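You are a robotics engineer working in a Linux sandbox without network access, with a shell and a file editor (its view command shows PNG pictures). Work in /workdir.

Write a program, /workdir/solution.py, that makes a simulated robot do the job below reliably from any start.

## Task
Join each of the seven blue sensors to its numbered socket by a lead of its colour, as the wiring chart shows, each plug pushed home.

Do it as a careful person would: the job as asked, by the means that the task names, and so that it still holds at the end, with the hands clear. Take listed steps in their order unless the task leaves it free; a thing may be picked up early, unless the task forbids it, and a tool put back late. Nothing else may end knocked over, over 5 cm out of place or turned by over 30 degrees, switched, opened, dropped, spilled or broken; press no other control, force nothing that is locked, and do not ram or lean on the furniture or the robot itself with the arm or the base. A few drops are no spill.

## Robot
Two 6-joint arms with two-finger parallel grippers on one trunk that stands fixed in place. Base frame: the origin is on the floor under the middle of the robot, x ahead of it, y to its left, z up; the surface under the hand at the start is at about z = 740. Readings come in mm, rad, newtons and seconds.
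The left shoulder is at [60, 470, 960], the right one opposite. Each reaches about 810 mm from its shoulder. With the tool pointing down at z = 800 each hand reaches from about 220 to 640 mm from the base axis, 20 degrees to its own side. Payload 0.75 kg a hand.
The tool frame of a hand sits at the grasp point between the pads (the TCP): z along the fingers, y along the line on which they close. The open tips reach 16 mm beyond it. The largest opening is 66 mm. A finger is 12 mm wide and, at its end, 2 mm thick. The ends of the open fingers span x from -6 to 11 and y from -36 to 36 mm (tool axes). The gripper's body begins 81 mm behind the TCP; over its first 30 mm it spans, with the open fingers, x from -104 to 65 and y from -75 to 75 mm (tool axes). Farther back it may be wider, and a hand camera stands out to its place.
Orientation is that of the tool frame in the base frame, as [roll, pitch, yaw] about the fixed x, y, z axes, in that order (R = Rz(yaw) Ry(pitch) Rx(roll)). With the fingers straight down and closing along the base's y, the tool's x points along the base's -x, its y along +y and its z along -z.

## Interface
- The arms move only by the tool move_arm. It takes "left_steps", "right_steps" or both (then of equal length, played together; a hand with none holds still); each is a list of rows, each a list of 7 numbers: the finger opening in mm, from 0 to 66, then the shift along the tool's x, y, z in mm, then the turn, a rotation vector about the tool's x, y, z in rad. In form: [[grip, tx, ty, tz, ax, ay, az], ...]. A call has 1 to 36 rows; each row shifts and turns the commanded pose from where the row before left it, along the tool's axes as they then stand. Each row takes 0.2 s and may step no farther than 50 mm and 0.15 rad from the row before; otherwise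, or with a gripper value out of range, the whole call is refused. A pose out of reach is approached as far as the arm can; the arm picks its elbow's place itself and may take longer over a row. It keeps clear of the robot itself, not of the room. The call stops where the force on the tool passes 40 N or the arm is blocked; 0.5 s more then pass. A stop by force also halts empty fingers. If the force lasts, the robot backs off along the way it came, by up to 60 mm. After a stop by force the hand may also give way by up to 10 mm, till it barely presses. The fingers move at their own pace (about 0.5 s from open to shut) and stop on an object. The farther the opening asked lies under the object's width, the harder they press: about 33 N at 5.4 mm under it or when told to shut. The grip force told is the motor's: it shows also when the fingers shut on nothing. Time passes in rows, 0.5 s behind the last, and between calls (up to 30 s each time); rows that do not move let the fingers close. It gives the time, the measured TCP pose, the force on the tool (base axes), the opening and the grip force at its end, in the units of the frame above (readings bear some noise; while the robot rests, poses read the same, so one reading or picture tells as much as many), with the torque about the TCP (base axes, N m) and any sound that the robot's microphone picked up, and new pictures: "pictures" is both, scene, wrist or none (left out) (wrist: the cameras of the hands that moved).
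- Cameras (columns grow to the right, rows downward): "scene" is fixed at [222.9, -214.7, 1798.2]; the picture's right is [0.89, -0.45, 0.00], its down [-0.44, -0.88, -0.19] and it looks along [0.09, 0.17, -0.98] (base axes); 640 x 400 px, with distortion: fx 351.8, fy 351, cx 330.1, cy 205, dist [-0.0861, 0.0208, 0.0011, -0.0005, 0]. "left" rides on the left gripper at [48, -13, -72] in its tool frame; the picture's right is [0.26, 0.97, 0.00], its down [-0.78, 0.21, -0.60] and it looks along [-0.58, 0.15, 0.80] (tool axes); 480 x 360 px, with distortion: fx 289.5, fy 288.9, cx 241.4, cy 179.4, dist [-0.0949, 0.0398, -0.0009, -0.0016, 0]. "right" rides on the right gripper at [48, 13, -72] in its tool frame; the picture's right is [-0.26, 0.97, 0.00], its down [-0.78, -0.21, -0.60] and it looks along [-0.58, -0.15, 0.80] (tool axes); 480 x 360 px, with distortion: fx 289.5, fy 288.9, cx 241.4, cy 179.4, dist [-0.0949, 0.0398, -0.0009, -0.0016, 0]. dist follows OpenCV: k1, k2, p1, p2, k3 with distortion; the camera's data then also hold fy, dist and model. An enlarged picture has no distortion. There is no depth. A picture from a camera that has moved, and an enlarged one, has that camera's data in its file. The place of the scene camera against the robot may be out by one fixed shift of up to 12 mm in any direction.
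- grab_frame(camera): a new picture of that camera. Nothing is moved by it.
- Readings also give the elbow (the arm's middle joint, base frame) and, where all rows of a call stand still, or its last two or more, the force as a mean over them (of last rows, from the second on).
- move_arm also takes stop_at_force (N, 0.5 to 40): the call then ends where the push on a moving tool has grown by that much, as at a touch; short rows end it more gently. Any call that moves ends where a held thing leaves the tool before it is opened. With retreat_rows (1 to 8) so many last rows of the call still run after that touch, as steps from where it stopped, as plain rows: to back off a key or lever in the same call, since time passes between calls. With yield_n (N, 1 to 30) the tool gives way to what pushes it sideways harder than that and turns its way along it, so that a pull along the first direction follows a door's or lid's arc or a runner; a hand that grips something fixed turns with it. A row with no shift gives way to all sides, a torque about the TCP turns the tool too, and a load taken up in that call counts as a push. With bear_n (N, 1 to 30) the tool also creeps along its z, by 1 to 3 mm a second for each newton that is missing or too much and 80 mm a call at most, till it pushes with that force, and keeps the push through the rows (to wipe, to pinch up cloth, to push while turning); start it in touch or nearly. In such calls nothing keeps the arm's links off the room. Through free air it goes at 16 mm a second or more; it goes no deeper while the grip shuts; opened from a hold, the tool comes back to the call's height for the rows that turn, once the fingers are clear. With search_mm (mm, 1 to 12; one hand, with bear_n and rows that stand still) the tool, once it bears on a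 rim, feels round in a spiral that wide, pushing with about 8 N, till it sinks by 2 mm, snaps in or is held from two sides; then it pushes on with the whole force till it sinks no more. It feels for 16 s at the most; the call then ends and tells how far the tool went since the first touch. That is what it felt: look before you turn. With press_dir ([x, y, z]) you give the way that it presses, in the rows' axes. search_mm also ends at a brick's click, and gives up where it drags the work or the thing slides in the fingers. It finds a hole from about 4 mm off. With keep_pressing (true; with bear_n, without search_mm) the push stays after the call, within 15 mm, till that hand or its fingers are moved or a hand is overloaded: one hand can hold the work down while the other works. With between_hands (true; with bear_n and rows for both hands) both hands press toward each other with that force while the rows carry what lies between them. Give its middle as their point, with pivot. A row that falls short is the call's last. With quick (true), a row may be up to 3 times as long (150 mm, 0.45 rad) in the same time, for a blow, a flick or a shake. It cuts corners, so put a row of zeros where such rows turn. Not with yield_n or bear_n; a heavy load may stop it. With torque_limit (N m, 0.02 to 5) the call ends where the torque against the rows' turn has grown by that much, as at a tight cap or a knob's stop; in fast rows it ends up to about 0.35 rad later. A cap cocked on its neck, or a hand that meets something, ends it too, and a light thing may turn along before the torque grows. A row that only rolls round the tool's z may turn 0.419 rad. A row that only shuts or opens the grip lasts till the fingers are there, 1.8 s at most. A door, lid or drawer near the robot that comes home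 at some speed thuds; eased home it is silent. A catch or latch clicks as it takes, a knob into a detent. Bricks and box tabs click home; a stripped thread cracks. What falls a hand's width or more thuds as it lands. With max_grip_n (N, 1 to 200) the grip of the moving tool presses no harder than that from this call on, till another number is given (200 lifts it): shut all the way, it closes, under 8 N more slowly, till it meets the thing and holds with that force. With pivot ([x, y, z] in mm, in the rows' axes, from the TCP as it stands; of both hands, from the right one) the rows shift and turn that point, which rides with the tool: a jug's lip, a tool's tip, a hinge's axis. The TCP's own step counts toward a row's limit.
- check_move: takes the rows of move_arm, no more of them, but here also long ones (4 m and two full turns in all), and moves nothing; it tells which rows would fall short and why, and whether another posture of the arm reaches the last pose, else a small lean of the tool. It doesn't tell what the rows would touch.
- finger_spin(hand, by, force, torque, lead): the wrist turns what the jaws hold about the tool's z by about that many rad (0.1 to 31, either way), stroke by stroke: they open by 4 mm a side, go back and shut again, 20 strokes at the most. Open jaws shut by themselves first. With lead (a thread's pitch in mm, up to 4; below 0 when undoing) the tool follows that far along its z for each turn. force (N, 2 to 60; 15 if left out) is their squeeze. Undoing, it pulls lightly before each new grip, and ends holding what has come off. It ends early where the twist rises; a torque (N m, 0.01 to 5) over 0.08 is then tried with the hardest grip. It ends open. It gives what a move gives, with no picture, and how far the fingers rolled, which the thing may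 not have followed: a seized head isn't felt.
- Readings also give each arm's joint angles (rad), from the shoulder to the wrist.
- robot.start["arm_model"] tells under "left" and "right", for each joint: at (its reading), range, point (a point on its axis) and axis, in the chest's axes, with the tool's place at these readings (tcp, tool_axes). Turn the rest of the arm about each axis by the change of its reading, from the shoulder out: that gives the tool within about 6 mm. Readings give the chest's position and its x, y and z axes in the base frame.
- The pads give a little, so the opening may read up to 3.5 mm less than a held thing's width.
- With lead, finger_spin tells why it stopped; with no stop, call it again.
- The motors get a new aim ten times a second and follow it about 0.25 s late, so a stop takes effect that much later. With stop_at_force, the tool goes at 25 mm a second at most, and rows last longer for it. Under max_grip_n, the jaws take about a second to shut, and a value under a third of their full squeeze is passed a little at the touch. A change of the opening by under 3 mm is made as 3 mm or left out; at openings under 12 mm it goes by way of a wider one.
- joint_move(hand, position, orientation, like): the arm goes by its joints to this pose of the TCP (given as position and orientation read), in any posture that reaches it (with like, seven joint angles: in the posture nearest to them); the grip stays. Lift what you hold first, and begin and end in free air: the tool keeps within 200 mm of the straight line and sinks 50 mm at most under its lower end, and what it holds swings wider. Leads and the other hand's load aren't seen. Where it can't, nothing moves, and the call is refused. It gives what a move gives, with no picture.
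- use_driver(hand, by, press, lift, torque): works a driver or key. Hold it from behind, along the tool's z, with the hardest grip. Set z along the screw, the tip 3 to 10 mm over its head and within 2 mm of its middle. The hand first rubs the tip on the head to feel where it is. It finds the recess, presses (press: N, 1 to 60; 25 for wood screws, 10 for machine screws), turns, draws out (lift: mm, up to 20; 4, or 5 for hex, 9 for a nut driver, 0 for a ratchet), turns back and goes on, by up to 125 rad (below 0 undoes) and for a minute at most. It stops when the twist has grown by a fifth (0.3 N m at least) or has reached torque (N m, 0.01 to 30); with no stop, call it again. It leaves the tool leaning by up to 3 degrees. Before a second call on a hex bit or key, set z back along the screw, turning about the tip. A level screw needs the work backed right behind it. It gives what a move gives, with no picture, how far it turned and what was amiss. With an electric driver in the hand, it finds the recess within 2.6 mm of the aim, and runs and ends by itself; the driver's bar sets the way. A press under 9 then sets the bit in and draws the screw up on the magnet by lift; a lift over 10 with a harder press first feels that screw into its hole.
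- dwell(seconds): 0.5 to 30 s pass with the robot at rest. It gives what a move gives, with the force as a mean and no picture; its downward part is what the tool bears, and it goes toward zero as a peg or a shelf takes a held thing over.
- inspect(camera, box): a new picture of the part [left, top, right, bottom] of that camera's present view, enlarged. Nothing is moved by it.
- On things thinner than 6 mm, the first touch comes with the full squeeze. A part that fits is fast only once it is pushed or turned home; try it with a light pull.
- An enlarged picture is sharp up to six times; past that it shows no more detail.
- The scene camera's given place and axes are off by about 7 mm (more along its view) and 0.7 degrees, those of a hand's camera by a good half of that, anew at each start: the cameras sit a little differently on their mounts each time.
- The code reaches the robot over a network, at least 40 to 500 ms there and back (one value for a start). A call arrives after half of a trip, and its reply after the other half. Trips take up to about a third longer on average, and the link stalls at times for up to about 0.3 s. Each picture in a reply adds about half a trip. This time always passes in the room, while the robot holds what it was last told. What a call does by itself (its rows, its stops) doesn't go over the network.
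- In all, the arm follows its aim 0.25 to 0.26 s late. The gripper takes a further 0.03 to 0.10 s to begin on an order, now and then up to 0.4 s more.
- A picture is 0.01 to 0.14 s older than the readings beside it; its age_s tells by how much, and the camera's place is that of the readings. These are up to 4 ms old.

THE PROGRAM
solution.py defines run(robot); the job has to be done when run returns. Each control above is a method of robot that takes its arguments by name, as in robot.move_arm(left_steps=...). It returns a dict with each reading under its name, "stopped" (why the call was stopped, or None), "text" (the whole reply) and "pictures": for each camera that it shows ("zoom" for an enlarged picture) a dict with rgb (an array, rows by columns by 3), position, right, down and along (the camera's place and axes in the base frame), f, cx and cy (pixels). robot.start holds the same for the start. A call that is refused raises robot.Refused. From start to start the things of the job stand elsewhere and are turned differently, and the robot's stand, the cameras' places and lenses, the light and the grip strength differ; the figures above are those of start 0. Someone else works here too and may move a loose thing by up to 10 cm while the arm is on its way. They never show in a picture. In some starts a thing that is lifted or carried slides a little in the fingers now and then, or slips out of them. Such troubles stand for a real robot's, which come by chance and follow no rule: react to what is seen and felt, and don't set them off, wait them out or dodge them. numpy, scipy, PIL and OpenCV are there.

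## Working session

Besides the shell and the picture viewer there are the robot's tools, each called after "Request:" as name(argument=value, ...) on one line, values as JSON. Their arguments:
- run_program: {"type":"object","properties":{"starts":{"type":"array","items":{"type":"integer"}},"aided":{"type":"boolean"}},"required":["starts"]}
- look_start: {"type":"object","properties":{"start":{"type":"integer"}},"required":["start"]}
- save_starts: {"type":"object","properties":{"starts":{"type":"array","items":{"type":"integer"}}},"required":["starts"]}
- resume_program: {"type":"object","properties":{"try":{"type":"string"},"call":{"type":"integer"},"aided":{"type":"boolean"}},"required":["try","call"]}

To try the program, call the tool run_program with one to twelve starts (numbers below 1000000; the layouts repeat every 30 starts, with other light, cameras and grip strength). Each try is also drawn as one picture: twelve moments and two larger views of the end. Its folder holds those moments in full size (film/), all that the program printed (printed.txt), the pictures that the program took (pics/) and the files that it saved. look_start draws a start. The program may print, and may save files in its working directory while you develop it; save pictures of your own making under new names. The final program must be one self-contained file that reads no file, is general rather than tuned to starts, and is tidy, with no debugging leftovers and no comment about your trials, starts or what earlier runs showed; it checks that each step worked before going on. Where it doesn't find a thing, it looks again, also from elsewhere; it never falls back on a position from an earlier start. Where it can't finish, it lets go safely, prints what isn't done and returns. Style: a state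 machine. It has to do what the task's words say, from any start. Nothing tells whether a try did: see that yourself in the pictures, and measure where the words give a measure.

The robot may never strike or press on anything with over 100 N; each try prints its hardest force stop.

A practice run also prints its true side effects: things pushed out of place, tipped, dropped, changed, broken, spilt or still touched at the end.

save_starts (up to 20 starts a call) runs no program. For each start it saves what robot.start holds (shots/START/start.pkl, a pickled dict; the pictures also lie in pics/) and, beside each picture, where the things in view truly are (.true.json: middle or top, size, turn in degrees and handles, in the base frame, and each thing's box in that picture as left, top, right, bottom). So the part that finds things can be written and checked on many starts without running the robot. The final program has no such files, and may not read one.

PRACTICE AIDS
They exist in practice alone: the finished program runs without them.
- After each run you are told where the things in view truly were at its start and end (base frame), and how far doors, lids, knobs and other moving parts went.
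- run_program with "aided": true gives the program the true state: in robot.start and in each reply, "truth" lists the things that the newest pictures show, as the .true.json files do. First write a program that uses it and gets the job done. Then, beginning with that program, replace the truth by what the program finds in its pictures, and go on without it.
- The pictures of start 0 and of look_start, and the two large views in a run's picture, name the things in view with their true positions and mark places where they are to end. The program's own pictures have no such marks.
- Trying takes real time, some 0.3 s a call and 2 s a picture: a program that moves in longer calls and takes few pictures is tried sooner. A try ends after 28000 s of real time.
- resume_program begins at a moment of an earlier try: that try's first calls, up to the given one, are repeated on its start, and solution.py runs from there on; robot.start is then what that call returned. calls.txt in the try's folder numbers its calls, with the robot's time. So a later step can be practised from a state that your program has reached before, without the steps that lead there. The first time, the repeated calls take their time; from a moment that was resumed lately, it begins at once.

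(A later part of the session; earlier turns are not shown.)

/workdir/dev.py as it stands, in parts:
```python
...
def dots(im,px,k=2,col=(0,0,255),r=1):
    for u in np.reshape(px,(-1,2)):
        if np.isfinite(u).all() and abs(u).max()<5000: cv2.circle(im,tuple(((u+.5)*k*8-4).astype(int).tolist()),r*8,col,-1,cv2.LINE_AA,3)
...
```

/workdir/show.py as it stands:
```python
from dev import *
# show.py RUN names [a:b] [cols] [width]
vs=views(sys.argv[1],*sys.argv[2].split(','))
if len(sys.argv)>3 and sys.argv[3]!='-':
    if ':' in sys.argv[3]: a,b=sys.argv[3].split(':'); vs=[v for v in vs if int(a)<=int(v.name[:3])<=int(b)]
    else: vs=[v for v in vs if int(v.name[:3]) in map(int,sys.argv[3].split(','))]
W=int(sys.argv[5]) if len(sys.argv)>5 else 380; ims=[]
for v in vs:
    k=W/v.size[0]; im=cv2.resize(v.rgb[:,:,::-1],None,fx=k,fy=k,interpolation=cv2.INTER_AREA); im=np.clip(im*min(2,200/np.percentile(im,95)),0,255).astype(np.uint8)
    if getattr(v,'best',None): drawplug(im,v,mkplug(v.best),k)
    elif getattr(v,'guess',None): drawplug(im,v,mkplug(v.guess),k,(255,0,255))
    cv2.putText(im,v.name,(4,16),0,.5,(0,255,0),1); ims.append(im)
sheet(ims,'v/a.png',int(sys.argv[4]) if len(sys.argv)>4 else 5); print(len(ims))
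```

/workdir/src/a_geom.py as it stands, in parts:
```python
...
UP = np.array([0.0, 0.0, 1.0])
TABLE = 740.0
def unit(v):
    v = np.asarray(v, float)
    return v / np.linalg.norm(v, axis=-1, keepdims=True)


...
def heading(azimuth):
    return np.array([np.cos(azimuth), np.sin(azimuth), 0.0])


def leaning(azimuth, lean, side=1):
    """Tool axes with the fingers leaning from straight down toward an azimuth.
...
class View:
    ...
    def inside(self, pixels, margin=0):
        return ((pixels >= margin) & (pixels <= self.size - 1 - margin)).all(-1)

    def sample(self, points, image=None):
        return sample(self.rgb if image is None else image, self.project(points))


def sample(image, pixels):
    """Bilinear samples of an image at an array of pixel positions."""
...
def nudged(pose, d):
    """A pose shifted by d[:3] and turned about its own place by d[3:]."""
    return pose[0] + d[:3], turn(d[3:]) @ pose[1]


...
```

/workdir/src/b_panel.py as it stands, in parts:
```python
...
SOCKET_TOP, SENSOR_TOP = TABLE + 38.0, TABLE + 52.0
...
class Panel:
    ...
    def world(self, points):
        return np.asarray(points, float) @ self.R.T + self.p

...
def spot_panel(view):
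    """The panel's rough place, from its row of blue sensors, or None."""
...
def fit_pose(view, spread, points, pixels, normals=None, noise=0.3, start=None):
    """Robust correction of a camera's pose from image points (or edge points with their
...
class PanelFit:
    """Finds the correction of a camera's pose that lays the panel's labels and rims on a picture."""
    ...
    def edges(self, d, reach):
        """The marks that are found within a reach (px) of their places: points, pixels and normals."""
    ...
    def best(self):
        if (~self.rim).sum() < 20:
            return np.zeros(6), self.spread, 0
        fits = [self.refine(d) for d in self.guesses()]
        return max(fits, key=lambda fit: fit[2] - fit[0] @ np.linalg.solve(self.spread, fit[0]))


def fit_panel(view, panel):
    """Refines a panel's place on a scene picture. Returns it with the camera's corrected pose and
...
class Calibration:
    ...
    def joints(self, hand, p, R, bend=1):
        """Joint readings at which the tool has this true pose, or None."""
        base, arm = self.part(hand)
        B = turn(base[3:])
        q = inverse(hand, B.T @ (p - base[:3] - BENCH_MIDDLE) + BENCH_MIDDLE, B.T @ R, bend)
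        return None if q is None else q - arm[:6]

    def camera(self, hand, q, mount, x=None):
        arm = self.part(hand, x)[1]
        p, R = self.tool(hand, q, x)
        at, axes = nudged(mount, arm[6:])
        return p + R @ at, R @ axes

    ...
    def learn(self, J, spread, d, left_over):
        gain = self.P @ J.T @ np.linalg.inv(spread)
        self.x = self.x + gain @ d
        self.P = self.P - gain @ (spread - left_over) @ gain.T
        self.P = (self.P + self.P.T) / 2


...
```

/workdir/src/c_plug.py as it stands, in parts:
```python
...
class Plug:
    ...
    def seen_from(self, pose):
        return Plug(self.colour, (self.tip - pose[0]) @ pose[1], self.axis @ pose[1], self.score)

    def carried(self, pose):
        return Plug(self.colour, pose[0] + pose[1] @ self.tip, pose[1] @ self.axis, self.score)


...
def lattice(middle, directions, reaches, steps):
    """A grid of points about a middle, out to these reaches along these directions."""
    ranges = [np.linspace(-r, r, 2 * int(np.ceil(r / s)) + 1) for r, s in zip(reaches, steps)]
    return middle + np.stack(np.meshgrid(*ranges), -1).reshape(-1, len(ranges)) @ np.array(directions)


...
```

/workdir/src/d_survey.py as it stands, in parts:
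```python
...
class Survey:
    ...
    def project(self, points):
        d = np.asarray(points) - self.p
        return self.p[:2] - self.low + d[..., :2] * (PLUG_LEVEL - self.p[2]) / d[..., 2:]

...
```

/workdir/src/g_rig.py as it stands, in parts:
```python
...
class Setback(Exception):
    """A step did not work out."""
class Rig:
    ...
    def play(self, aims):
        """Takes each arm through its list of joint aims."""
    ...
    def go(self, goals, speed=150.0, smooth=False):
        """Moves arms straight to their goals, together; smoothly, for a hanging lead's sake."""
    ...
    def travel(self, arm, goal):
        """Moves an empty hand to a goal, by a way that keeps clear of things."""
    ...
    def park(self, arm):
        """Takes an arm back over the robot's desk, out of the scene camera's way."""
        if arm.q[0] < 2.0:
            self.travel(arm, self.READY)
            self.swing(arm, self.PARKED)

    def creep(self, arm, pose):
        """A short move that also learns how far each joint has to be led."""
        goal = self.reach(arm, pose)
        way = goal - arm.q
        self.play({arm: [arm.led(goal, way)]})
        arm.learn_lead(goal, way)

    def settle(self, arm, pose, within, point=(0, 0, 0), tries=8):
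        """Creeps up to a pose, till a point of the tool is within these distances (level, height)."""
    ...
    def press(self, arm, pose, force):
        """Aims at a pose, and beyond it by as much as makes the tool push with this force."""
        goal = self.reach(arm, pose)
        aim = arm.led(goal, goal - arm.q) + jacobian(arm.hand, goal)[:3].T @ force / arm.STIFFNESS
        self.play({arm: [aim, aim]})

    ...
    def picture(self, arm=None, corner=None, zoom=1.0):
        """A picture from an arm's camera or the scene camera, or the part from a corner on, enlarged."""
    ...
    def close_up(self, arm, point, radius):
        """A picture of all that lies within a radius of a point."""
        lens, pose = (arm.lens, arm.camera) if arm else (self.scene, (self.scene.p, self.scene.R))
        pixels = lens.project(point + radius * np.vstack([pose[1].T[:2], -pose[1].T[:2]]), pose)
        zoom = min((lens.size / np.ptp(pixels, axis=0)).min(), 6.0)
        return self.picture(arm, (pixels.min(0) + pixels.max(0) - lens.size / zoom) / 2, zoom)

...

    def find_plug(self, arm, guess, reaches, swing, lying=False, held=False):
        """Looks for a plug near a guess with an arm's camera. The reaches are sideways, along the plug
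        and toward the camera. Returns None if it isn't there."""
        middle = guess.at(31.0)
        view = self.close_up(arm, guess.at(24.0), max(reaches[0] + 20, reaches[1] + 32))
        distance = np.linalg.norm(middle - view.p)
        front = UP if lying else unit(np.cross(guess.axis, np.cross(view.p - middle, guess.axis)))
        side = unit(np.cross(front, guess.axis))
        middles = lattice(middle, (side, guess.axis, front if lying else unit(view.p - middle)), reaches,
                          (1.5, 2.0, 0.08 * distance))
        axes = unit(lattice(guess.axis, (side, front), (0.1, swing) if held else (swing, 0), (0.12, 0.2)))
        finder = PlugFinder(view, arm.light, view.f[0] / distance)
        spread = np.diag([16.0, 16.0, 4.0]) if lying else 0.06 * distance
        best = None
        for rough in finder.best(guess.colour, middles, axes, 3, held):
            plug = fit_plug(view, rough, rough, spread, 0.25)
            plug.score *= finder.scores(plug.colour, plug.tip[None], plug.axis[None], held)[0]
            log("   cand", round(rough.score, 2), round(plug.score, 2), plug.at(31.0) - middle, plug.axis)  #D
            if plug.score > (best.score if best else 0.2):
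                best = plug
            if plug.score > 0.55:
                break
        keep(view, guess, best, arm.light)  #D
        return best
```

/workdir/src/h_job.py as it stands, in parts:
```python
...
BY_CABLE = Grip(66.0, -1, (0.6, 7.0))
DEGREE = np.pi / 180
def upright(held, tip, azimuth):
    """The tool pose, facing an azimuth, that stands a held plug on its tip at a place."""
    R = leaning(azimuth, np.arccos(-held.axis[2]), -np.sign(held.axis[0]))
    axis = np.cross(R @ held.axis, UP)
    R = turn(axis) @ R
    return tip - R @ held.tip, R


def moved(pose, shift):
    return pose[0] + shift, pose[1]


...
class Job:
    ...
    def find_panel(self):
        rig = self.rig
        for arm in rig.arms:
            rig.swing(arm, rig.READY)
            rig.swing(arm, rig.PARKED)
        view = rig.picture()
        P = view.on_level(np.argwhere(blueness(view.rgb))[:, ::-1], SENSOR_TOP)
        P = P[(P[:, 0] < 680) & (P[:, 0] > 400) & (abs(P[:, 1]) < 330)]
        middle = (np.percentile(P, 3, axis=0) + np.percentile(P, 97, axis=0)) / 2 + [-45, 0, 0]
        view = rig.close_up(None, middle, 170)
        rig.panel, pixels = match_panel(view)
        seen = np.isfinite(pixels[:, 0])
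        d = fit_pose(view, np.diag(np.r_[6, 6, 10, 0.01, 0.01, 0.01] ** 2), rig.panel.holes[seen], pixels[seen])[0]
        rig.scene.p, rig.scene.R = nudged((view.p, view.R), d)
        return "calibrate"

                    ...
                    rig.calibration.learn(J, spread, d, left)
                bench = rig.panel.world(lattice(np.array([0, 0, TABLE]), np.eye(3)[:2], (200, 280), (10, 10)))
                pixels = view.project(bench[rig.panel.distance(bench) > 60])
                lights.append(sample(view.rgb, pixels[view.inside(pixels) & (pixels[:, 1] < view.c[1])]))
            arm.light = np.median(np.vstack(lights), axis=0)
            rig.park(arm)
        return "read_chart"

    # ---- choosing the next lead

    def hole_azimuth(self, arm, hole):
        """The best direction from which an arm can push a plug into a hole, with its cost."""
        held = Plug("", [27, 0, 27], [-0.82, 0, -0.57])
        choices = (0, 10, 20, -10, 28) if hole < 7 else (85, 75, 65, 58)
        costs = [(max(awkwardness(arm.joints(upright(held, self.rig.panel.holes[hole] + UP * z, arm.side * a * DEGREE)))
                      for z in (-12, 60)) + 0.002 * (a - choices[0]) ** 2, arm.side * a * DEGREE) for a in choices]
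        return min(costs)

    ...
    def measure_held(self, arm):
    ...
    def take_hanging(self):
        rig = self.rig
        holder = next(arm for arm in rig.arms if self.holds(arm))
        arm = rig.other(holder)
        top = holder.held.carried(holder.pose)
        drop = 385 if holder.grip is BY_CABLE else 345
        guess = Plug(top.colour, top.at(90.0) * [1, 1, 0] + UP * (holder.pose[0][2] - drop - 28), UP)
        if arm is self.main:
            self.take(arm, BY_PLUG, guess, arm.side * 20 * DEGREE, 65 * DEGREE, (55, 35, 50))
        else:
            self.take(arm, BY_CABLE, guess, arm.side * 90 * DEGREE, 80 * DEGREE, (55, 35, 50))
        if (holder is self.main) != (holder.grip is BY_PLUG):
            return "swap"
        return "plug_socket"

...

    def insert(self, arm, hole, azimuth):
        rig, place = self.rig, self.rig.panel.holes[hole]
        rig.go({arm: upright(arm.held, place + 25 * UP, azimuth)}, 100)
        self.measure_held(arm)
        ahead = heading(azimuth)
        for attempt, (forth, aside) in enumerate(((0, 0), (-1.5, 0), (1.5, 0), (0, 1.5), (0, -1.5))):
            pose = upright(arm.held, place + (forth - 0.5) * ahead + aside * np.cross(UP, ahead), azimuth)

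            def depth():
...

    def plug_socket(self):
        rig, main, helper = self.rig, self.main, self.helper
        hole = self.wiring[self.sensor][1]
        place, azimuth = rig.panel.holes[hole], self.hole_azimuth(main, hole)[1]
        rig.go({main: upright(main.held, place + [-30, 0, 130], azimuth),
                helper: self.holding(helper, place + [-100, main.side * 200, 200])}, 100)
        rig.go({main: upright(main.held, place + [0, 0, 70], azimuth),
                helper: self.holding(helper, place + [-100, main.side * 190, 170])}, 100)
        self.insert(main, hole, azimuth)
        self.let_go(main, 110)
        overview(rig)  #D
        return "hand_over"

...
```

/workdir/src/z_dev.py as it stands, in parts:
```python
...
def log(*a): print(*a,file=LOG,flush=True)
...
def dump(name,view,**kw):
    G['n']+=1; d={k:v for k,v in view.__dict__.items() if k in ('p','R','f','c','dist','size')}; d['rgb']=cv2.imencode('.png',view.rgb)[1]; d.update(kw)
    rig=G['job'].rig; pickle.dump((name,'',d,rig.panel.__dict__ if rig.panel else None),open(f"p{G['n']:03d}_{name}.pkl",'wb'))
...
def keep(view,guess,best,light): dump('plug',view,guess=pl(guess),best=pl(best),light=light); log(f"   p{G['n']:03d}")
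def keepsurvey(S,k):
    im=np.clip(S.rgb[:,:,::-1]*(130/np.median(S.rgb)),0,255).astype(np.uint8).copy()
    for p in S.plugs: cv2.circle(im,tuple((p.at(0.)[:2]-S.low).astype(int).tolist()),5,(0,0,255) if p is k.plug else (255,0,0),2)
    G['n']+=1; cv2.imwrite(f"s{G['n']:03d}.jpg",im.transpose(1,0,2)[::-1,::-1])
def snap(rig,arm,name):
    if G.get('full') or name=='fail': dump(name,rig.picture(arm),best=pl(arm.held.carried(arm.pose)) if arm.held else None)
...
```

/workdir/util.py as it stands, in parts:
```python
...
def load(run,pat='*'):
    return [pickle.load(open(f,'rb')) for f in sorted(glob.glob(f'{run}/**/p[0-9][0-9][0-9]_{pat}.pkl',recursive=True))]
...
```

```bash
cd /workdir && python3 - <<'E'
s=open('src/g_rig.py').read()
s=s.replace('''    def find_plug(self''','''    def sight(self, arm, enough=45):
        """Corrects the calibration by an arm's picture of the panel. Returns the picture with the
        camera's pose as the picture itself tells it, or None if it doesn't show the panel."""
        view = self.picture(arm)
        J, spread = self.calibration.spread(arm.hand, arm.q, arm.mount)
        fit = PanelFit(view, self.panel, spread + np.diag(np.r_[[1.5] * 3, [0.006] * 3] ** 2))
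        d, _, count = fit.best()
        log("sight", arm.hand, count, d * DEG)  #D
        keepsight(view, d, count >= enough, arm)  #D
        if count < enough:
            return None
        held = arm.held and arm.held.carried(arm.pose).seen_from(arm.camera)
        self.calibration.learn(J, spread, *fit_pose(view, spread, *fit.edges(d, 2), 0.6, d)[:2])
        arm.held = held and held.carried(arm.camera).seen_from(arm.pose)
        view.p, view.R = nudged((view.p, view.R), d)
        return view

    def find_plug(self''')
open('src/g_rig.py','w').write(s)

s=open('src/h_job.py').read()
a=s.index('        view = rig.picture()\n        P ='); b=s.index('    # ---- choosing the next lead')
s=s[:a]+'''        panel = spot_panel(rig.picture())
        rig.panel, pose, count = fit_panel(rig.close_up(None, panel.world([0, 0, SOCKET_TOP]), 170), panel)
        log("panel", rig.panel.p, rig.panel.yaw, count)  #D
        rig.scene.p, rig.scene.R = pose
        return "calibrate"

    def calibrate(self):
        rig = self.rig
        middle = rig.panel.world([0, 0, 785])
        for arm in rig.arms:
            arm.opening, lights = 8.0, []
            for azimuth, lean, distance in ((15, 0, 400), (45, 10, 270), (90, 25, 250), (40, 40, 200), (-15, 30, 220)):
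                R = leaning(arm.side * azimuth * DEGREE, lean * DEGREE)
                place = middle - R @ (unit(arm.mount[1] @ [0, -0.36, 1]) * distance + arm.mount[0])
                while (q := arm.joints((place, R))) is None or q[2] < 0.5:
                    place = place - [0, arm.side * 10, 0]
                rig.travel(arm, (place, R))
                if view := rig.sight(arm, 120):
                    bench = rig.panel.world(lattice(np.array([0, 0, TABLE]), np.eye(3)[:2], (200, 280), (10, 10)))
                    pixels = view.project(bench[rig.panel.distance(bench) > 60])
                    lights.append(sample(view.rgb, pixels[view.inside(pixels) & (pixels[:, 1] < view.c[1])]))
            arm.light = np.median(np.vstack(lights), axis=0)
            rig.park(arm)
        return "read_chart"

'''+s[b:]
a=s.index('    def insert(self'); b=s.index('    def plug_socket')
s=s[:a]+'''    def aim(self, arm, hole):
        """Where a hole lies for an arm as it now stands, and the plug in its hand."""
        view = self.rig.sight(arm)
        place = self.rig.panel.holes[hole]
        if view:
            place = arm.camera[0] + arm.camera[1] @ ((place - view.p) @ view.R)
        self.measure_held(arm)
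        return place

    def insert(self, arm, hole, azimuth):
        rig, place = self.rig, self.rig.panel.holes[hole]
        rig.go({arm: upright(arm.held, place + 22 * UP, azimuth)}, 100)
        ahead = heading(azimuth)
        for attempt, (forth, aside) in enumerate(((0, 0), (-1.2, 0), (1.2, 0), (-2.4, 0), (0, 1.2), (0, -1.2))):
            place = self.aim(arm, hole)
            for height in (12, 8):
                rig.creep(arm, upright(arm.held, place + height * UP, azimuth))
            place = self.aim(arm, hole)
            pose = upright(arm.held, place + (forth - 0.4) * ahead + aside * np.cross(UP, ahead), azimuth)

            def depth():
                return place[2] - arm.held.carried(arm.pose).tip[2]

            rig.creep(arm, moved(pose, 5 * UP))
            rig.settle(arm, moved(pose, 2.5 * UP), (0.6, 1.2), arm.held.tip)
            log("over", hole, arm.held.carried(arm.pose).tip - place, place - rig.panel.holes[hole])  #D
            rig.heard = ""
            for height in (-2, -5):
                rig.press(arm, moved(pose, height * UP), np.zeros(3))
                log("  down", arm.held.carried(arm.pose).tip - place, arm.force, rig.heard)  #D
            for force in (4, 8, 11, 14, 17):
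                if "snap" in rig.heard or (force > 4 and depth() < 2.5):
                    break
                rig.press(arm, moved(pose, -min(depth() + 2, 10.5) * UP), -force * UP)
                log("  push", force, arm.held.carried(arm.pose).tip - place, arm.force, rig.heard)  #D
            if "snap" in rig.heard:
                rig.press(arm, arm.pose, np.zeros(3))
                return
            snap(rig, arm, "fail")  #D
            rig.go({arm: moved(pose, 16 * UP)}, 60)
        raise Setback("the plug doesn't go home")

'''+s[b:]
s=s.replace("drop = 385 if holder.grip is BY_CABLE else 345","drop = 362 if holder.grip is BY_CABLE else 345")
open('src/h_job.py','w').write(s)
s=open('src/z_dev.py').read()
s=s.replace("def keepsurvey","def keepsight(view,d,ok,arm):\n    if G.get('full') or not ok: dump('sight',view,d=d); log(f\"   p{G['n']:03d}\")\ndef keepsurvey")
open('src/z_dev.py','w').write(s)
s=open('show.py').read()
s=s.replace("    if getattr(v,'best',None):","    if hasattr(v,'d'): dots(im,v.project(PanelFit(v,v.panel,None).points,nudged((v.p,v.R),v.d)),k)\n    if getattr(v,'best',None):")
open('show.py','w').write(s)
E
./mk 1
```

```text
1446 solution.py
```

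Request:
run_program(starts=[15])

```text
start 15: the program ran to its end; ended at 366 s after 271 calls; force stops 0; side effects: io yellow lead6 a is still touched; picture: runs/022_start15/film.png
truly, at the start (base frame, mm): yellow sensor lead middle [339.0, 270.0, 743.0]; yellow plug middle [345.0, 155.0, 747.0], turned 12.0 degrees; yellow plug middle [384.0, 164.0, 747.0], turned -166.0 degrees; yellow sensor lead middle [367.0, -383.0, 743.0]; yellow plug middle [344.0, -269.0, 747.0], turned -180.0 degrees; yellow plug middle [384.0, -268.0, 747.0], turned 2.0 degrees; orange sensor lead middle [417.0, 251.0, 745.0]; orange plug middle [416.0, 137.0, 749.0], turned 53.0 degrees; orange plug middle [458.0, 149.0, 747.0], turned -153.0 degrees; black sensor lead middle [505.0, -500.0, 743.0]; black plug middle [481.0, -386.0, 747.0], turned -179.0 degrees; black plug middle [521.0, -385.0, 747.0], turned 3.0 degrees; orange sensor lead middle [533.0, 251.0, 743.0]; orange plug middle [512.0, 139.0, 747.0], turned -2.0 degrees; orange plug middle [550.0, 135.0, 747.0], turned -177.0 degrees; black sensor lead middle [678.0, 227.0, 743.0]
truly, at the end (base frame, mm): yellow sensor lead middle [339.0, 270.0, 743.0]; yellow plug middle [345.0, 155.0, 747.0], turned 12.0 degrees; yellow plug middle [384.0, 164.0, 747.0], turned -166.0 degrees; yellow sensor lead middle [367.0, -383.0, 743.0]; yellow plug middle [344.0, -269.0, 747.0], turned -180.0 degrees; yellow plug middle [384.0, -268.0, 747.0], turned 2.0 degrees; orange sensor lead middle [417.0, 251.0, 745.0]; orange plug middle [416.0, 137.0, 749.0], turned 53.0 degrees; orange plug middle [458.0, 149.0, 747.0], turned -153.0 degrees; black sensor lead middle [505.0, -500.0, 743.0];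 black plug middle [481.0, -386.0, 747.0], turned -179.0 degrees; black plug middle [521.0, -385.0, 747.0], turned 2.0 degrees; orange sensor lead middle [533.0, 251.0, 743.0]; orange plug middle [512.0, 139.0, 747.0], turned -2.0 degrees; orange plug middle [550.0, 135.0, 747.0], turned -177.0 degrees; black sensor lead middle [678.0, 227.0, 743.0]
EXC Setback("the plug doesn't go home")
done [] t364#271 324
```

```bash
cd /workdir && ./lg 022 | grep -v '^ p0\|^ cand' | head -150
```

```text
== find_panel t0#0
panel [515.7 -102.8 0.00] -0.005386710064788594 489
== calibrate t9#6
sight left 363 [-8.5 5.8 -8.1 -1.32 2.4 -1.8]
sight left 374 [2.7 -0.71 -0.05 0.16 -0.03 -0.04]
sight left 345 [-0.13 0.17 -0.19 0.11 0.10 -0.30]
sight left 342 [2.1 -1.6 -0.22 0.01 -0.04 0.12]
sight left 183 [0.50 -0.90 0.81 0.08 0.17 0.19]
sight 466 [-15.6 -6.2 0.77 3.7 0.35 -1.7]
sight 298 [-3.0 -0.74 -0.11 -0.23 -0.09 0.38]
sight 286 [-1.8 -3.2 -0.95 0.14 -0.11 0.25]
sight 325 [-1.09 -1.47 1.46 0.15 0.10 0.20]
sight 344 [-0.58 -0.83 0.66 0.25 0.03 -0.00]
== read_chart t71#32
== survey t71#32
CHOSE 0 left 0.5 66.0 yellow [557.4 -358.0 747.2] [80.0 0.00 0.00] 0
== pick_up t71#40
shut 2.9 [-62.2 -3.9 19.6] [0.99 -0.00 -0.17]
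== take_hanging t127#58
watch t135#61 [354.4 7.6 928.6] [0.02 -0.07 1.00] 0.96 [6.4 7.5 -358.7]
watch t137#63 [357.2 7.3 928.8] [0.01 -0.08 1.00] 1.0 [9.3 7.1 -358.5]
watch t140#65 [355.1 7.4 928.8] [-0.00 -0.07 1.00] 1.0 [7.5 7.5 -358.6]
watch t142#67 [354.9 7.5 928.7] [-0.00 -0.07 1.00] 0.99 [7.3 7.6 -358.6]
shut left 13.3 [30.4 -0.13 18.0] [-0.91 0.00 -0.42]
held left 13.3 [30.5 0.41 18.5] [-0.91 -0.00 -0.42] 0.9
== plug_socket t148#73
sight left 145 [0.44 -0.71 0.02 -0.23 0.06 0.03]
held left 13.3 [30.8 0.24 19.0] [-0.91 0.00 -0.42] 0.89
sight left 129 [0.20 0.49 0.07 -0.08 0.07 -0.15]
held left 13.3 [30.9 0.20 19.1] [-0.91 0.00 -0.42] 0.79
over 2 [-0.63 0.53 1.32] [-0.11 -0.15 0.01]
 down [0.12 -1.32 1.5] [-5.3 11.1 3.7] 
 down [-0.47 -1.8 -0.90] [0.10 1.20 6.5] 
 push 4 [-0.44 -1.8 -0.76] [-3.5 8.2 6.1] 
sight left 115 [-0.08 0.18 0.27 -0.03 0.09 -0.02]
held left 13.3 [31.0 0.44 18.8] [-0.91 -0.00 -0.41] 0.83
sight left 126 [0.31 -0.10 -0.21 -0.06 -0.02 -0.06]
held left 13.3 [31.1 0.34 18.7] [-0.91 -0.00 -0.41] 0.81
over 2 [-1.7 0.26 2.6] [-0.25 0.17 0.15]
 down [-2.0 -2.0 -0.61] [-4.1 11.5 4.2] 
 down [-1.7 -2.6 -0.79] [-1.10 1.6 7.5] 
 push 4 [-1.8 -2.5 -0.83] [4.8 -11.0 -2.2] 
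sight left 116 [-0.25 0.18 0.38 -0.03 0.05 -0.07]
held left 13.3 [30.9 0.42 18.9] [-0.91 -0.01 -0.41] 0.88
sight left 127 [0.02 0.04 0.02 -0.04 -0.04 0.04]
held left 13.3 [31.0 0.38 18.8] [-0.91 -0.00 -0.41] 0.8
over 2 [0.66 -2.0 6.0] [-0.04 -0.07 -0.07]
 down [0.76 -0.99 -0.22] [-3.9 8.6 4.5] 
 down [1.28 -1.8 -0.64] [-5.1 11.9 6.7] 
 push 4 [0.98 -1.33 -0.51] [5.7 -12.1 -1.7] 
sight left 119 [-0.12 0.13 0.19 -0.02 0.04 -0.04]
held left 13.3 [30.9 0.29 19.0] [-0.91 0.00 -0.41] 0.85
sight left 124 [0.19 0.03 0.20 -0.06 -0.02 -0.01]
held left 13.3 [30.9 0.25 18.9] [-0.91 0.00 -0.41] 0.83
over 2 [-2.3 0.72 2.6] [-0.18 0.01 -0.20]
 down [-2.5 1.28 -0.83] [-4.1 10.5 3.9] 
 down [-2.2 0.14 -2.3] [-7.9 15.3 9.3] 
 push 4 [-2.4 0.34 -3.7] [-0.50 -0.60 7.0] 
 push 8 [-2.4 0.30 -6.2] [-6.0 11.8 11.9] 
 push 11 [-2.0 0.34 -7.4] [-2.3 0.60 14.7] 
 push 14 [-1.8 0.24 -11.4] [-5.5 10.6 18.0] heard: snap
== hand_over t230#150
watch t238#155 [344.4 -36.0 1018.6] [0.02 0.14 0.99] 0.98 [-3.3 5.4 -36.0]
watch t240#157 [344.9 -36.2 1018.6] [0.02 0.14 0.99] 0.98 [-2.8 4.9 -36.2]
watch t242#159 [345.1 -36.1 1018.5] [0.01 0.14 0.99] 0.99 [-2.8 5.0 -36.4]
watch t244#161 [345.4 -36.1 1018.6] [0.01 0.14 0.99] 0.99 [-2.8 4.7 -36.2]
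shut left 13.4 [29.4 1.6 22.4] [-0.82 -0.00 -0.57]
held left 13.4 [29.5 -1.35 23.2] [-0.82 0.06 -0.56] 0.89
== plug_sensor t251#166
sight left 174 [-0.24 0.25 0.16 0.01 0.12 -0.01]
held left 13.4 [29.5 -1.15 23.0] [-0.82 0.05 -0.57] 0.87
sight left 157 [-0.21 0.10 0.37 0.13 0.20 -0.04]
held left 13.4 [29.4 -1.13 23.2] [-0.82 0.04 -0.57] 0.61
over 7 [-1.8 -2.5 3.9] [0.29 -0.16 -0.10]
 down [1.9 1.16 0.13] [2.3 -0.90 2.7] 
 down [2.0 0.96 -0.21] [-1.00 1.8 5.4] 
 push 4 [2.1 1.03 -0.22] [5.4 -3.6 4.1] 
sight left 166 [-0.19 0.42 0.35 0.09 0.06 -0.06]
held left 13.4 [29.3 -1.19 23.1] [-0.82 0.04 -0.57] 0.8
sight left 169 [-0.03 0.21 0.46 0.09 0.13 -0.04]
held left 13.4 [29.1 -1.18 23.2] [-0.81 0.04 -0.58] 0.89
over 7 [-0.52 1.7 2.2] [0.15 -0.23 -0.25]
 down [0.07 1.9 -0.51] [-16.5 10.6 6.6] 
 down [0.32 0.21 -0.90] [-4.1 3.4 6.8] 
 push 4 [-0.21 0.90 -2.5] [-7.0 1.8 5.7] 
sight left 173 [-0.31 0.02 0.21 0.06 0.08 0.02]
held left 13.3 [29.2 -0.54 22.9] [-0.82 0.02 -0.57] 0.8
sight left 149 [0.09 0.22 0.30 0.08 -0.00 -0.02]
held left 13.3 [29.2 -0.61 22.8] [-0.82 0.02 -0.57] 0.81
over 7 [-0.11 -0.60 1.7] [-0.05 -0.24 -0.16]
 down [1.22 -1.8 0.37] [3.6 -1.6 1.30] 
 down [1.6 -1.8 -0.13] [-6.6 2.4 5.7] 
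 push 4 [0.04 -0.32 0.04] [7.7 -4.1 1.20] 
sight left 168 [-0.11 -0.34 0.08 0.00 0.03 -0.03]
held left 13.3 [29.2 -0.56 22.9] [-0.82 0.02 -0.57] 0.8
sight left 166 [0.05 0.21 0.22 0.08 0.06 -0.06]
held left 13.3 [29.9 -0.69 21.9] [-0.83 0.02 -0.55] 0.83
over 7 [-0.40 2.4 2.7] [0.07 -0.24 -0.08]
 down [2.6 1.04 1.5] [4.3 -1.40 1.6] 
 down [1.5 1.29 -0.36] [7.2 -5.0 4.4] 
 push 4 [-0.50 3.1 -1.26] [18.1 -10.6 -0.30] 
sight left 163 [0.07 0.26 0.23 0.09 0.12 -0.06]
held left 13.3 [29.1 -0.45 22.7] [-0.82 0.01 -0.57] 0.87
sight left 165 [0.02 0.22 0.33 0.05 0.03 -0.01]
held left 13.3 [29.1 -0.51 22.7] [-0.82 0.02 -0.57] 0.83
over 7 [0.78 0.91 1.7] [0.02 -0.24 -0.23]
 down [3.6 -1.12 2.4] [-3.8 2.2 1.7] 
 down [4.3 -0.84 -0.02] [2.3 -0.70 5.0] 
 push 4 [2.4 0.47 0.04] [14.9 -10.0 0.00] 
sight left 175 [-0.08 0.27 0.08 0.01 -0.04 -0.03]
held left 13.4 [29.4 -0.86 22.0] [-0.83 0.03 -0.55] 0.88
sight left 174 [0.07 0.20 0.14 -0.03 -0.06 -0.02]
held left 13.4 [29.4 -0.86 22.1] [-0.83 0.03 -0.55] 0.92
over 7 [-1.09 0.28 2.6] [-0.07 -0.16 -0.19]
 down [-0.75 -0.15 0.05] [-7.0 3.7 4.8] 
 down [-0.57 -0.22 0.10] [-8.6 5.2 5.6] 
 push 4 [-0.58 -0.24 0.00] [4.8 -3.1 7.0] 
Traceback (most recent call last):
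 File "solution.py", line 1437, in run
 try: job.run(state)
 ~~~~~~~^^^^^^^
 File "solution.py", line 1383, in run
 state = getattr(self, state)()
 File "solution.py", line 1374, in plug_sensor
 self.insert(main, hole, azimuth)
 ~~~~~~~~~~~^^^^^^^^^^^^^^^^^^^^^
 File "solution.py", line 1338, in insert
 raise Setback("the plug doesn't go home")
<run_path>.Setback: the plug doesn't go home

left [570.6 32.9 838.6] [0.51 1.04 0.89 1.05 0.86 -1.6] 13.3
[-167.6 -239.3 1087.6] [2.3 -0.16 1.7 0.00 1.7 0.00] 27.9
```

View /workdir/runs/022_start15/film.png

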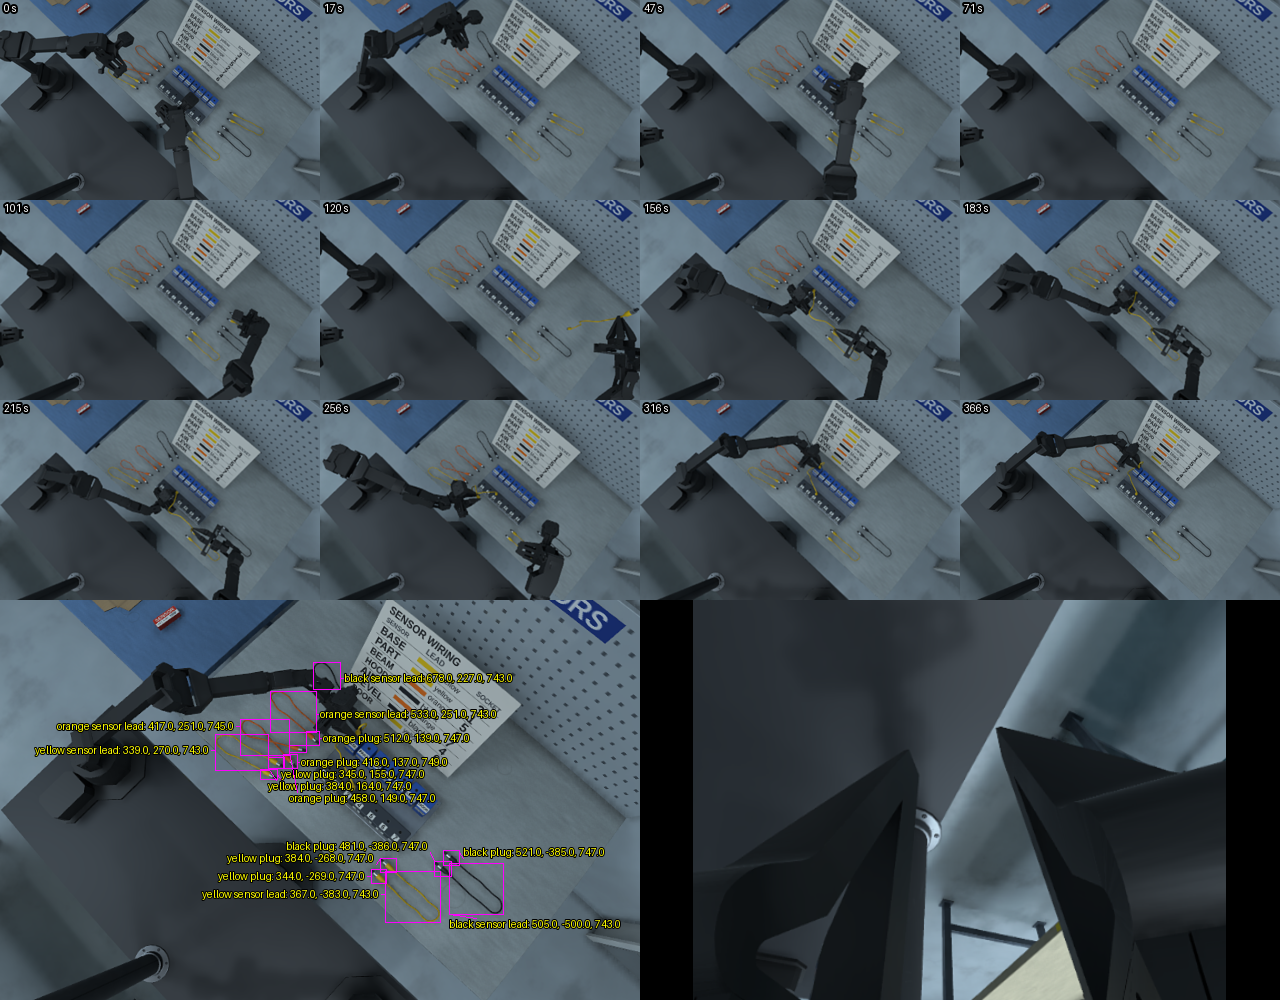

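```bash
cd /workdir && cat k1.py k2.py; ls old runs; ls runs/022_start15/*.ck; sed -n '140,150p' runs/022_start15/calls.txt | cut -c1-400
```

```text
from dev import *
r=np.radians
def show(tag,h,p,R):
    q=inverse(h,np.array(p,float),R); print(f'{tag:34s}',None if q is None else np.degrees(q).round().astype(int), '' if q is None or ((q>JOINT_LOW)&(q<JOINT_HIGH)).all() else 'LIMIT')
h='left'
for p in ((280,150),(300,20),(450,200),(620,170),(680,250)):
  for az in (-135,-90,-45):
    show(f'pickM {p} {az}',h,(*p,750),leaning(r(az),r(35),-1)); show(f'      pickO',h,(*p,750),leaning(r(az),r(10),1))
for az in (-90,-60,-30):
  for ln in (55,90):
    for roll in (0,90,-90,180): show(f'offer az{az} ln{ln} roll{roll}',h,(320,0,1260),leaning(r(az),r(ln))@rot(2,r(roll)))
for y in (300,100,0,-100,-180):
    show(f'hold {y}',h,(320,y,935),leaning(r(-100),r(80),-1))
    show(f'  take',h,(320,y,900),leaning(r(-20),r(65),1))
    show(f'  socket',h,(430,y,805),leaning(r(0),r(60),1))
    show(f'  sensor',h,(545,y,820),leaning(r(-85),r(55),1))
from dev import *
V={s:views(f'019_start{s}','all')[0] for s in (37,57,41,51)}
def tri(obs):
    A=np.zeros((3,3)); b=np.zeros(3)
    for s,px in obs.items():
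        d=unit(V[s].rays([px])[0]); M=np.eye(3)-np.outer(d,d); A+=M; b+=M@V[s].p
    P=np.linalg.solve(A,b); return P,[(V[s].project(P)-px).round(1) for s,px in obs.items()]
print(tri({57:(237,90),41:(165,100),51:(130,310),37:(246,95)}))
print(tri({41:(466,362),51:(561,142)}))
print(tri({57:(114,90),41:(72,198)}))
print('post',tri({57:(60,217),41:(217,327),51:(424,369)}))
# chart from truth
for s in (0,1,4,10,27):
    t=json.load(open(glob.glob(f'shots/{s}/pics/*scene.true.json')[0])); t=t['things'] if isinstance(t,dict) else t
    print(s,set(x['name'] for x in t))
# chart corners in 57: bottom-left,bottom-right,top-right,top-left
for s,c in ((57,[(380,178),(452,308),(559,215),(446,96)]),(51,[(187,143),(321,96),(None),(133,46)]),(41,[(333,73),(431,152),(492,83),None])):
    v=V[s]; B=v.on_level(c[:2],740); print(s,B,np.linalg.norm(B[0]-B[1])); u=unit(B[1]-B[0])
    for k,b in ((2,B[1]),(3,B[0])):
        if c[k] is None: continue
        d=v.rays([c[k]])[0]; P=v.p+d*((b-v.p)@u)/(d@u); w=P-b; print('  top',P,np.linalg.norm(w),np.degrees(np.arccos(unit(w)[2])))
old:
base.py
d_arm.py
e1.py
e10.py
e11.py
e2.py
e3.py
e4.py
e5.py
e6.py
e7.py
e8.py
e9.py
e_lib.py
fit1.py
fit2.py
fit3.py
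fit4.py
fit5.py
fit6.py
fit7.py
kin.py
t1.py
t2.py
x_rig.py

runs:
002_start1
004_start0
005_start0
005_start10
005_start4
005_start6
006_start0
006_start16
006_start8
007_start3
008_start3
009_start0
010_start15
010_start18
011_start0
011_start15
012_start0
013_start0
014_start0
014_start15
015_start15
016_start15
017_start15
018_start15
019_start31
019_start34
019_start35
019_start37
019_start41
019_start43
019_start47
019_start48
019_start51
019_start55
019_start56
019_start57
020_start15
021_start15
022_start15
runs/022_start15/c0000_find_panel.ck
runs/022_start15/c0006_calibrate.ck
runs/022_start15/c0032_read_chart.ck
runs/022_start15/c0032_survey.ck
runs/022_start15/c0040_pick_up.ck
runs/022_start15/c0058_take_hanging.ck
runs/022_start15/c0073_plug_socket.ck
runs/022_start15/c0150_hand_over.ck
runs/022_start15/c0166_plug_sensor.ck
140 218.6 s move_arm
141 219.8 s move_arm
142 221.0 s move_arm
143 222.2 s move_arm
144 223.3 s move_arm
145 224.5 s move_arm
146 225.7 s move_arm
147 227.0 s move_arm
148 228.2 s move_arm
149 230.2 s move_arm
150 230.4 s inspect
```

```bash
cd /workdir && cat > src/zz_exp.py <<'E'
def exp(s):
    rig,arm=s.rig,s.main; hole=7+s.sensor
    place,az=rig.panel.holes[hole],s.hole_azimuth(arm,hole)[1]
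    rig.park(s.helper)
    rig.go({arm: upright(arm.held, place + [-20, -arm.side * 20, 170], az)}, 100)
    pose=upright(arm.held, place + 30*UP, az); rig.go({arm:pose},100)
    q0=arm.joints(pose)-arm.SAG; rng=np.random.default_rng(0); D=[]; x=np.zeros(6); sc=np.array([2,5,4,3,3,3])*1e-3
    for k in range(150):
        if k<48: x=x+sc*.4*(1 if (k+6)%24<12 else -1)
        elif k<60: pass
        else: x=.7*x+sc*rng.normal(size=6)*(1 if k<110 else .3)
        rig.play({arm:[q0+x]*(1 if k%2 else 1)}); D.append((q0+x,arm.q.copy(),arm.force.copy(),G['clock']))
    pickle.dump((D,arm.lead,arm.held.tip,arm.hand),open('exp.pkl','wb'))
Job.plug_sensor=exp
E
sed -i 's#cat src/\[a-z\]_\*.py;#cat src/[a-z]_*.py src/zz_*.py 2>/dev/null;#' mk && ./mk 0 022 166
```

```text
runs/022_start15/c0166_plug_sensor.ck
1460 solution.py
```

Request:
resume_program(try="022_start15", call=166)

```text
start 15: the program ran to its end; ended at 422 s after 156 calls; force stops 0; side effects: io yellow lead6 a is still touched; picture: runs/023_start15/film.png
truly, at the start (base frame, mm): yellow sensor lead middle [339.0, 270.0, 743.0]; yellow plug middle [345.0, 155.0, 747.0], turned 12.0 degrees; yellow plug middle [384.0, 164.0, 747.0], turned -166.0 degrees; yellow sensor lead middle [367.0, -383.0, 743.0]; yellow plug middle [344.0, -269.0, 747.0], turned -180.0 degrees; yellow plug middle [384.0, -268.0, 747.0], turned 2.0 degrees; orange sensor lead middle [417.0, 251.0, 745.0]; orange plug middle [416.0, 137.0, 749.0], turned 53.0 degrees; orange plug middle [458.0, 149.0, 747.0], turned -153.0 degrees; black sensor lead middle [505.0, -500.0, 743.0]; black plug middle [481.0, -386.0, 747.0], turned -179.0 degrees; black plug middle [521.0, -385.0, 747.0], turned 3.0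 degrees; orange sensor lead middle [533.0, 251.0, 743.0]; orange plug middle [512.0, 139.0, 747.0], turned -2.0 degrees; orange plug middle [550.0, 135.0, 747.0], turned -177.0 degrees; black sensor lead middle [678.0, 227.0, 743.0]
truly, at the end (base frame, mm): yellow sensor lead middle [339.0, 270.0, 743.0]; yellow plug middle [345.0, 155.0, 747.0], turned 12.0 degrees; yellow plug middle [384.0, 164.0, 747.0], turned -166.0 degrees; yellow sensor lead middle [367.0, -383.0, 743.0]; yellow plug middle [344.0, -269.0, 747.0], turned -180.0 degrees; yellow plug middle [384.0, -268.0, 747.0], turned 2.0 degrees; orange sensor lead middle [417.0, 251.0, 745.0]; orange plug middle [416.0, 137.0, 749.0], turned 53.0 degrees; orange plug middle [458.0, 149.0, 747.0], turned -153.0 degrees; black sensor lead middle [505.0, -500.0, 743.0]; black plug middle [481.0, -386.0, 747.0], turned -179.0 degrees; black plug middle [521.0, -385.0, 747.0], turned 2.0 degrees; orange sensor lead middle [533.0, 251.0, 743.0]; orange plug middle [512.0, 139.0, 747.0], turned -2.0 degrees; orange plug middle [550.0, 135.0, 747.0], turned -177.0 degrees; black sensor lead middle [678.0, 227.0, 743.0]
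done [] t422#322 120
```

```bash
cd /workdir && cat > t11.py <<'E'
from dev import *
D,lead,tip,hand=pickle.load(open(glob.glob(f'runs/{sys.argv[1]}*/exp.pkl')[0],'rb')); print(lead*1e3)
A=np.array([d[0] for d in D]); Q=np.array([d[1] for d in D]); m=A.mean(0); A=(A-m)*1e3; Q=(Q-m)*1e3
H=170; im=np.full((6*H,1800,3),255,np.uint8)
for j in range(6):
    mid=(A[:,j].mean()+Q[:,j].mean())/2; sc=H/2.1/max(abs(A[:,j]-mid).max(),abs(Q[:,j]-mid).max())
    for g in range(-60,60,5): 
        y=int(j*H+H/2-(g-mid)*sc)
        if j*H<y<j*H+H: cv2.line(im,(0,y),(1800,y),(225,225,225),1)
    for X,c in ((A,(255,0,0)),(Q,(0,0,255))):
        P=np.c_[np.arange(len(X))*1800/len(X)+5,j*H+H/2-(X[:,j]-mid)*sc].astype(np.int32); cv2.polylines(im,[P],False,c,1,cv2.LINE_AA)
        for p in P: cv2.circle(im,tuple(p.tolist()),2,c,-1)
    cv2.line(im,(0,j*H),(1800,j*H),(0,0,0),1)
cv2.imwrite('v/a.png',im)
E
python3 t11.py 023
```

```text
[[  0.33 -35.87 -18.58  -7.9    0.93   0.07]
 [  6.14  -4.99  -4.82  -2.51   7.99   5.59]]
```

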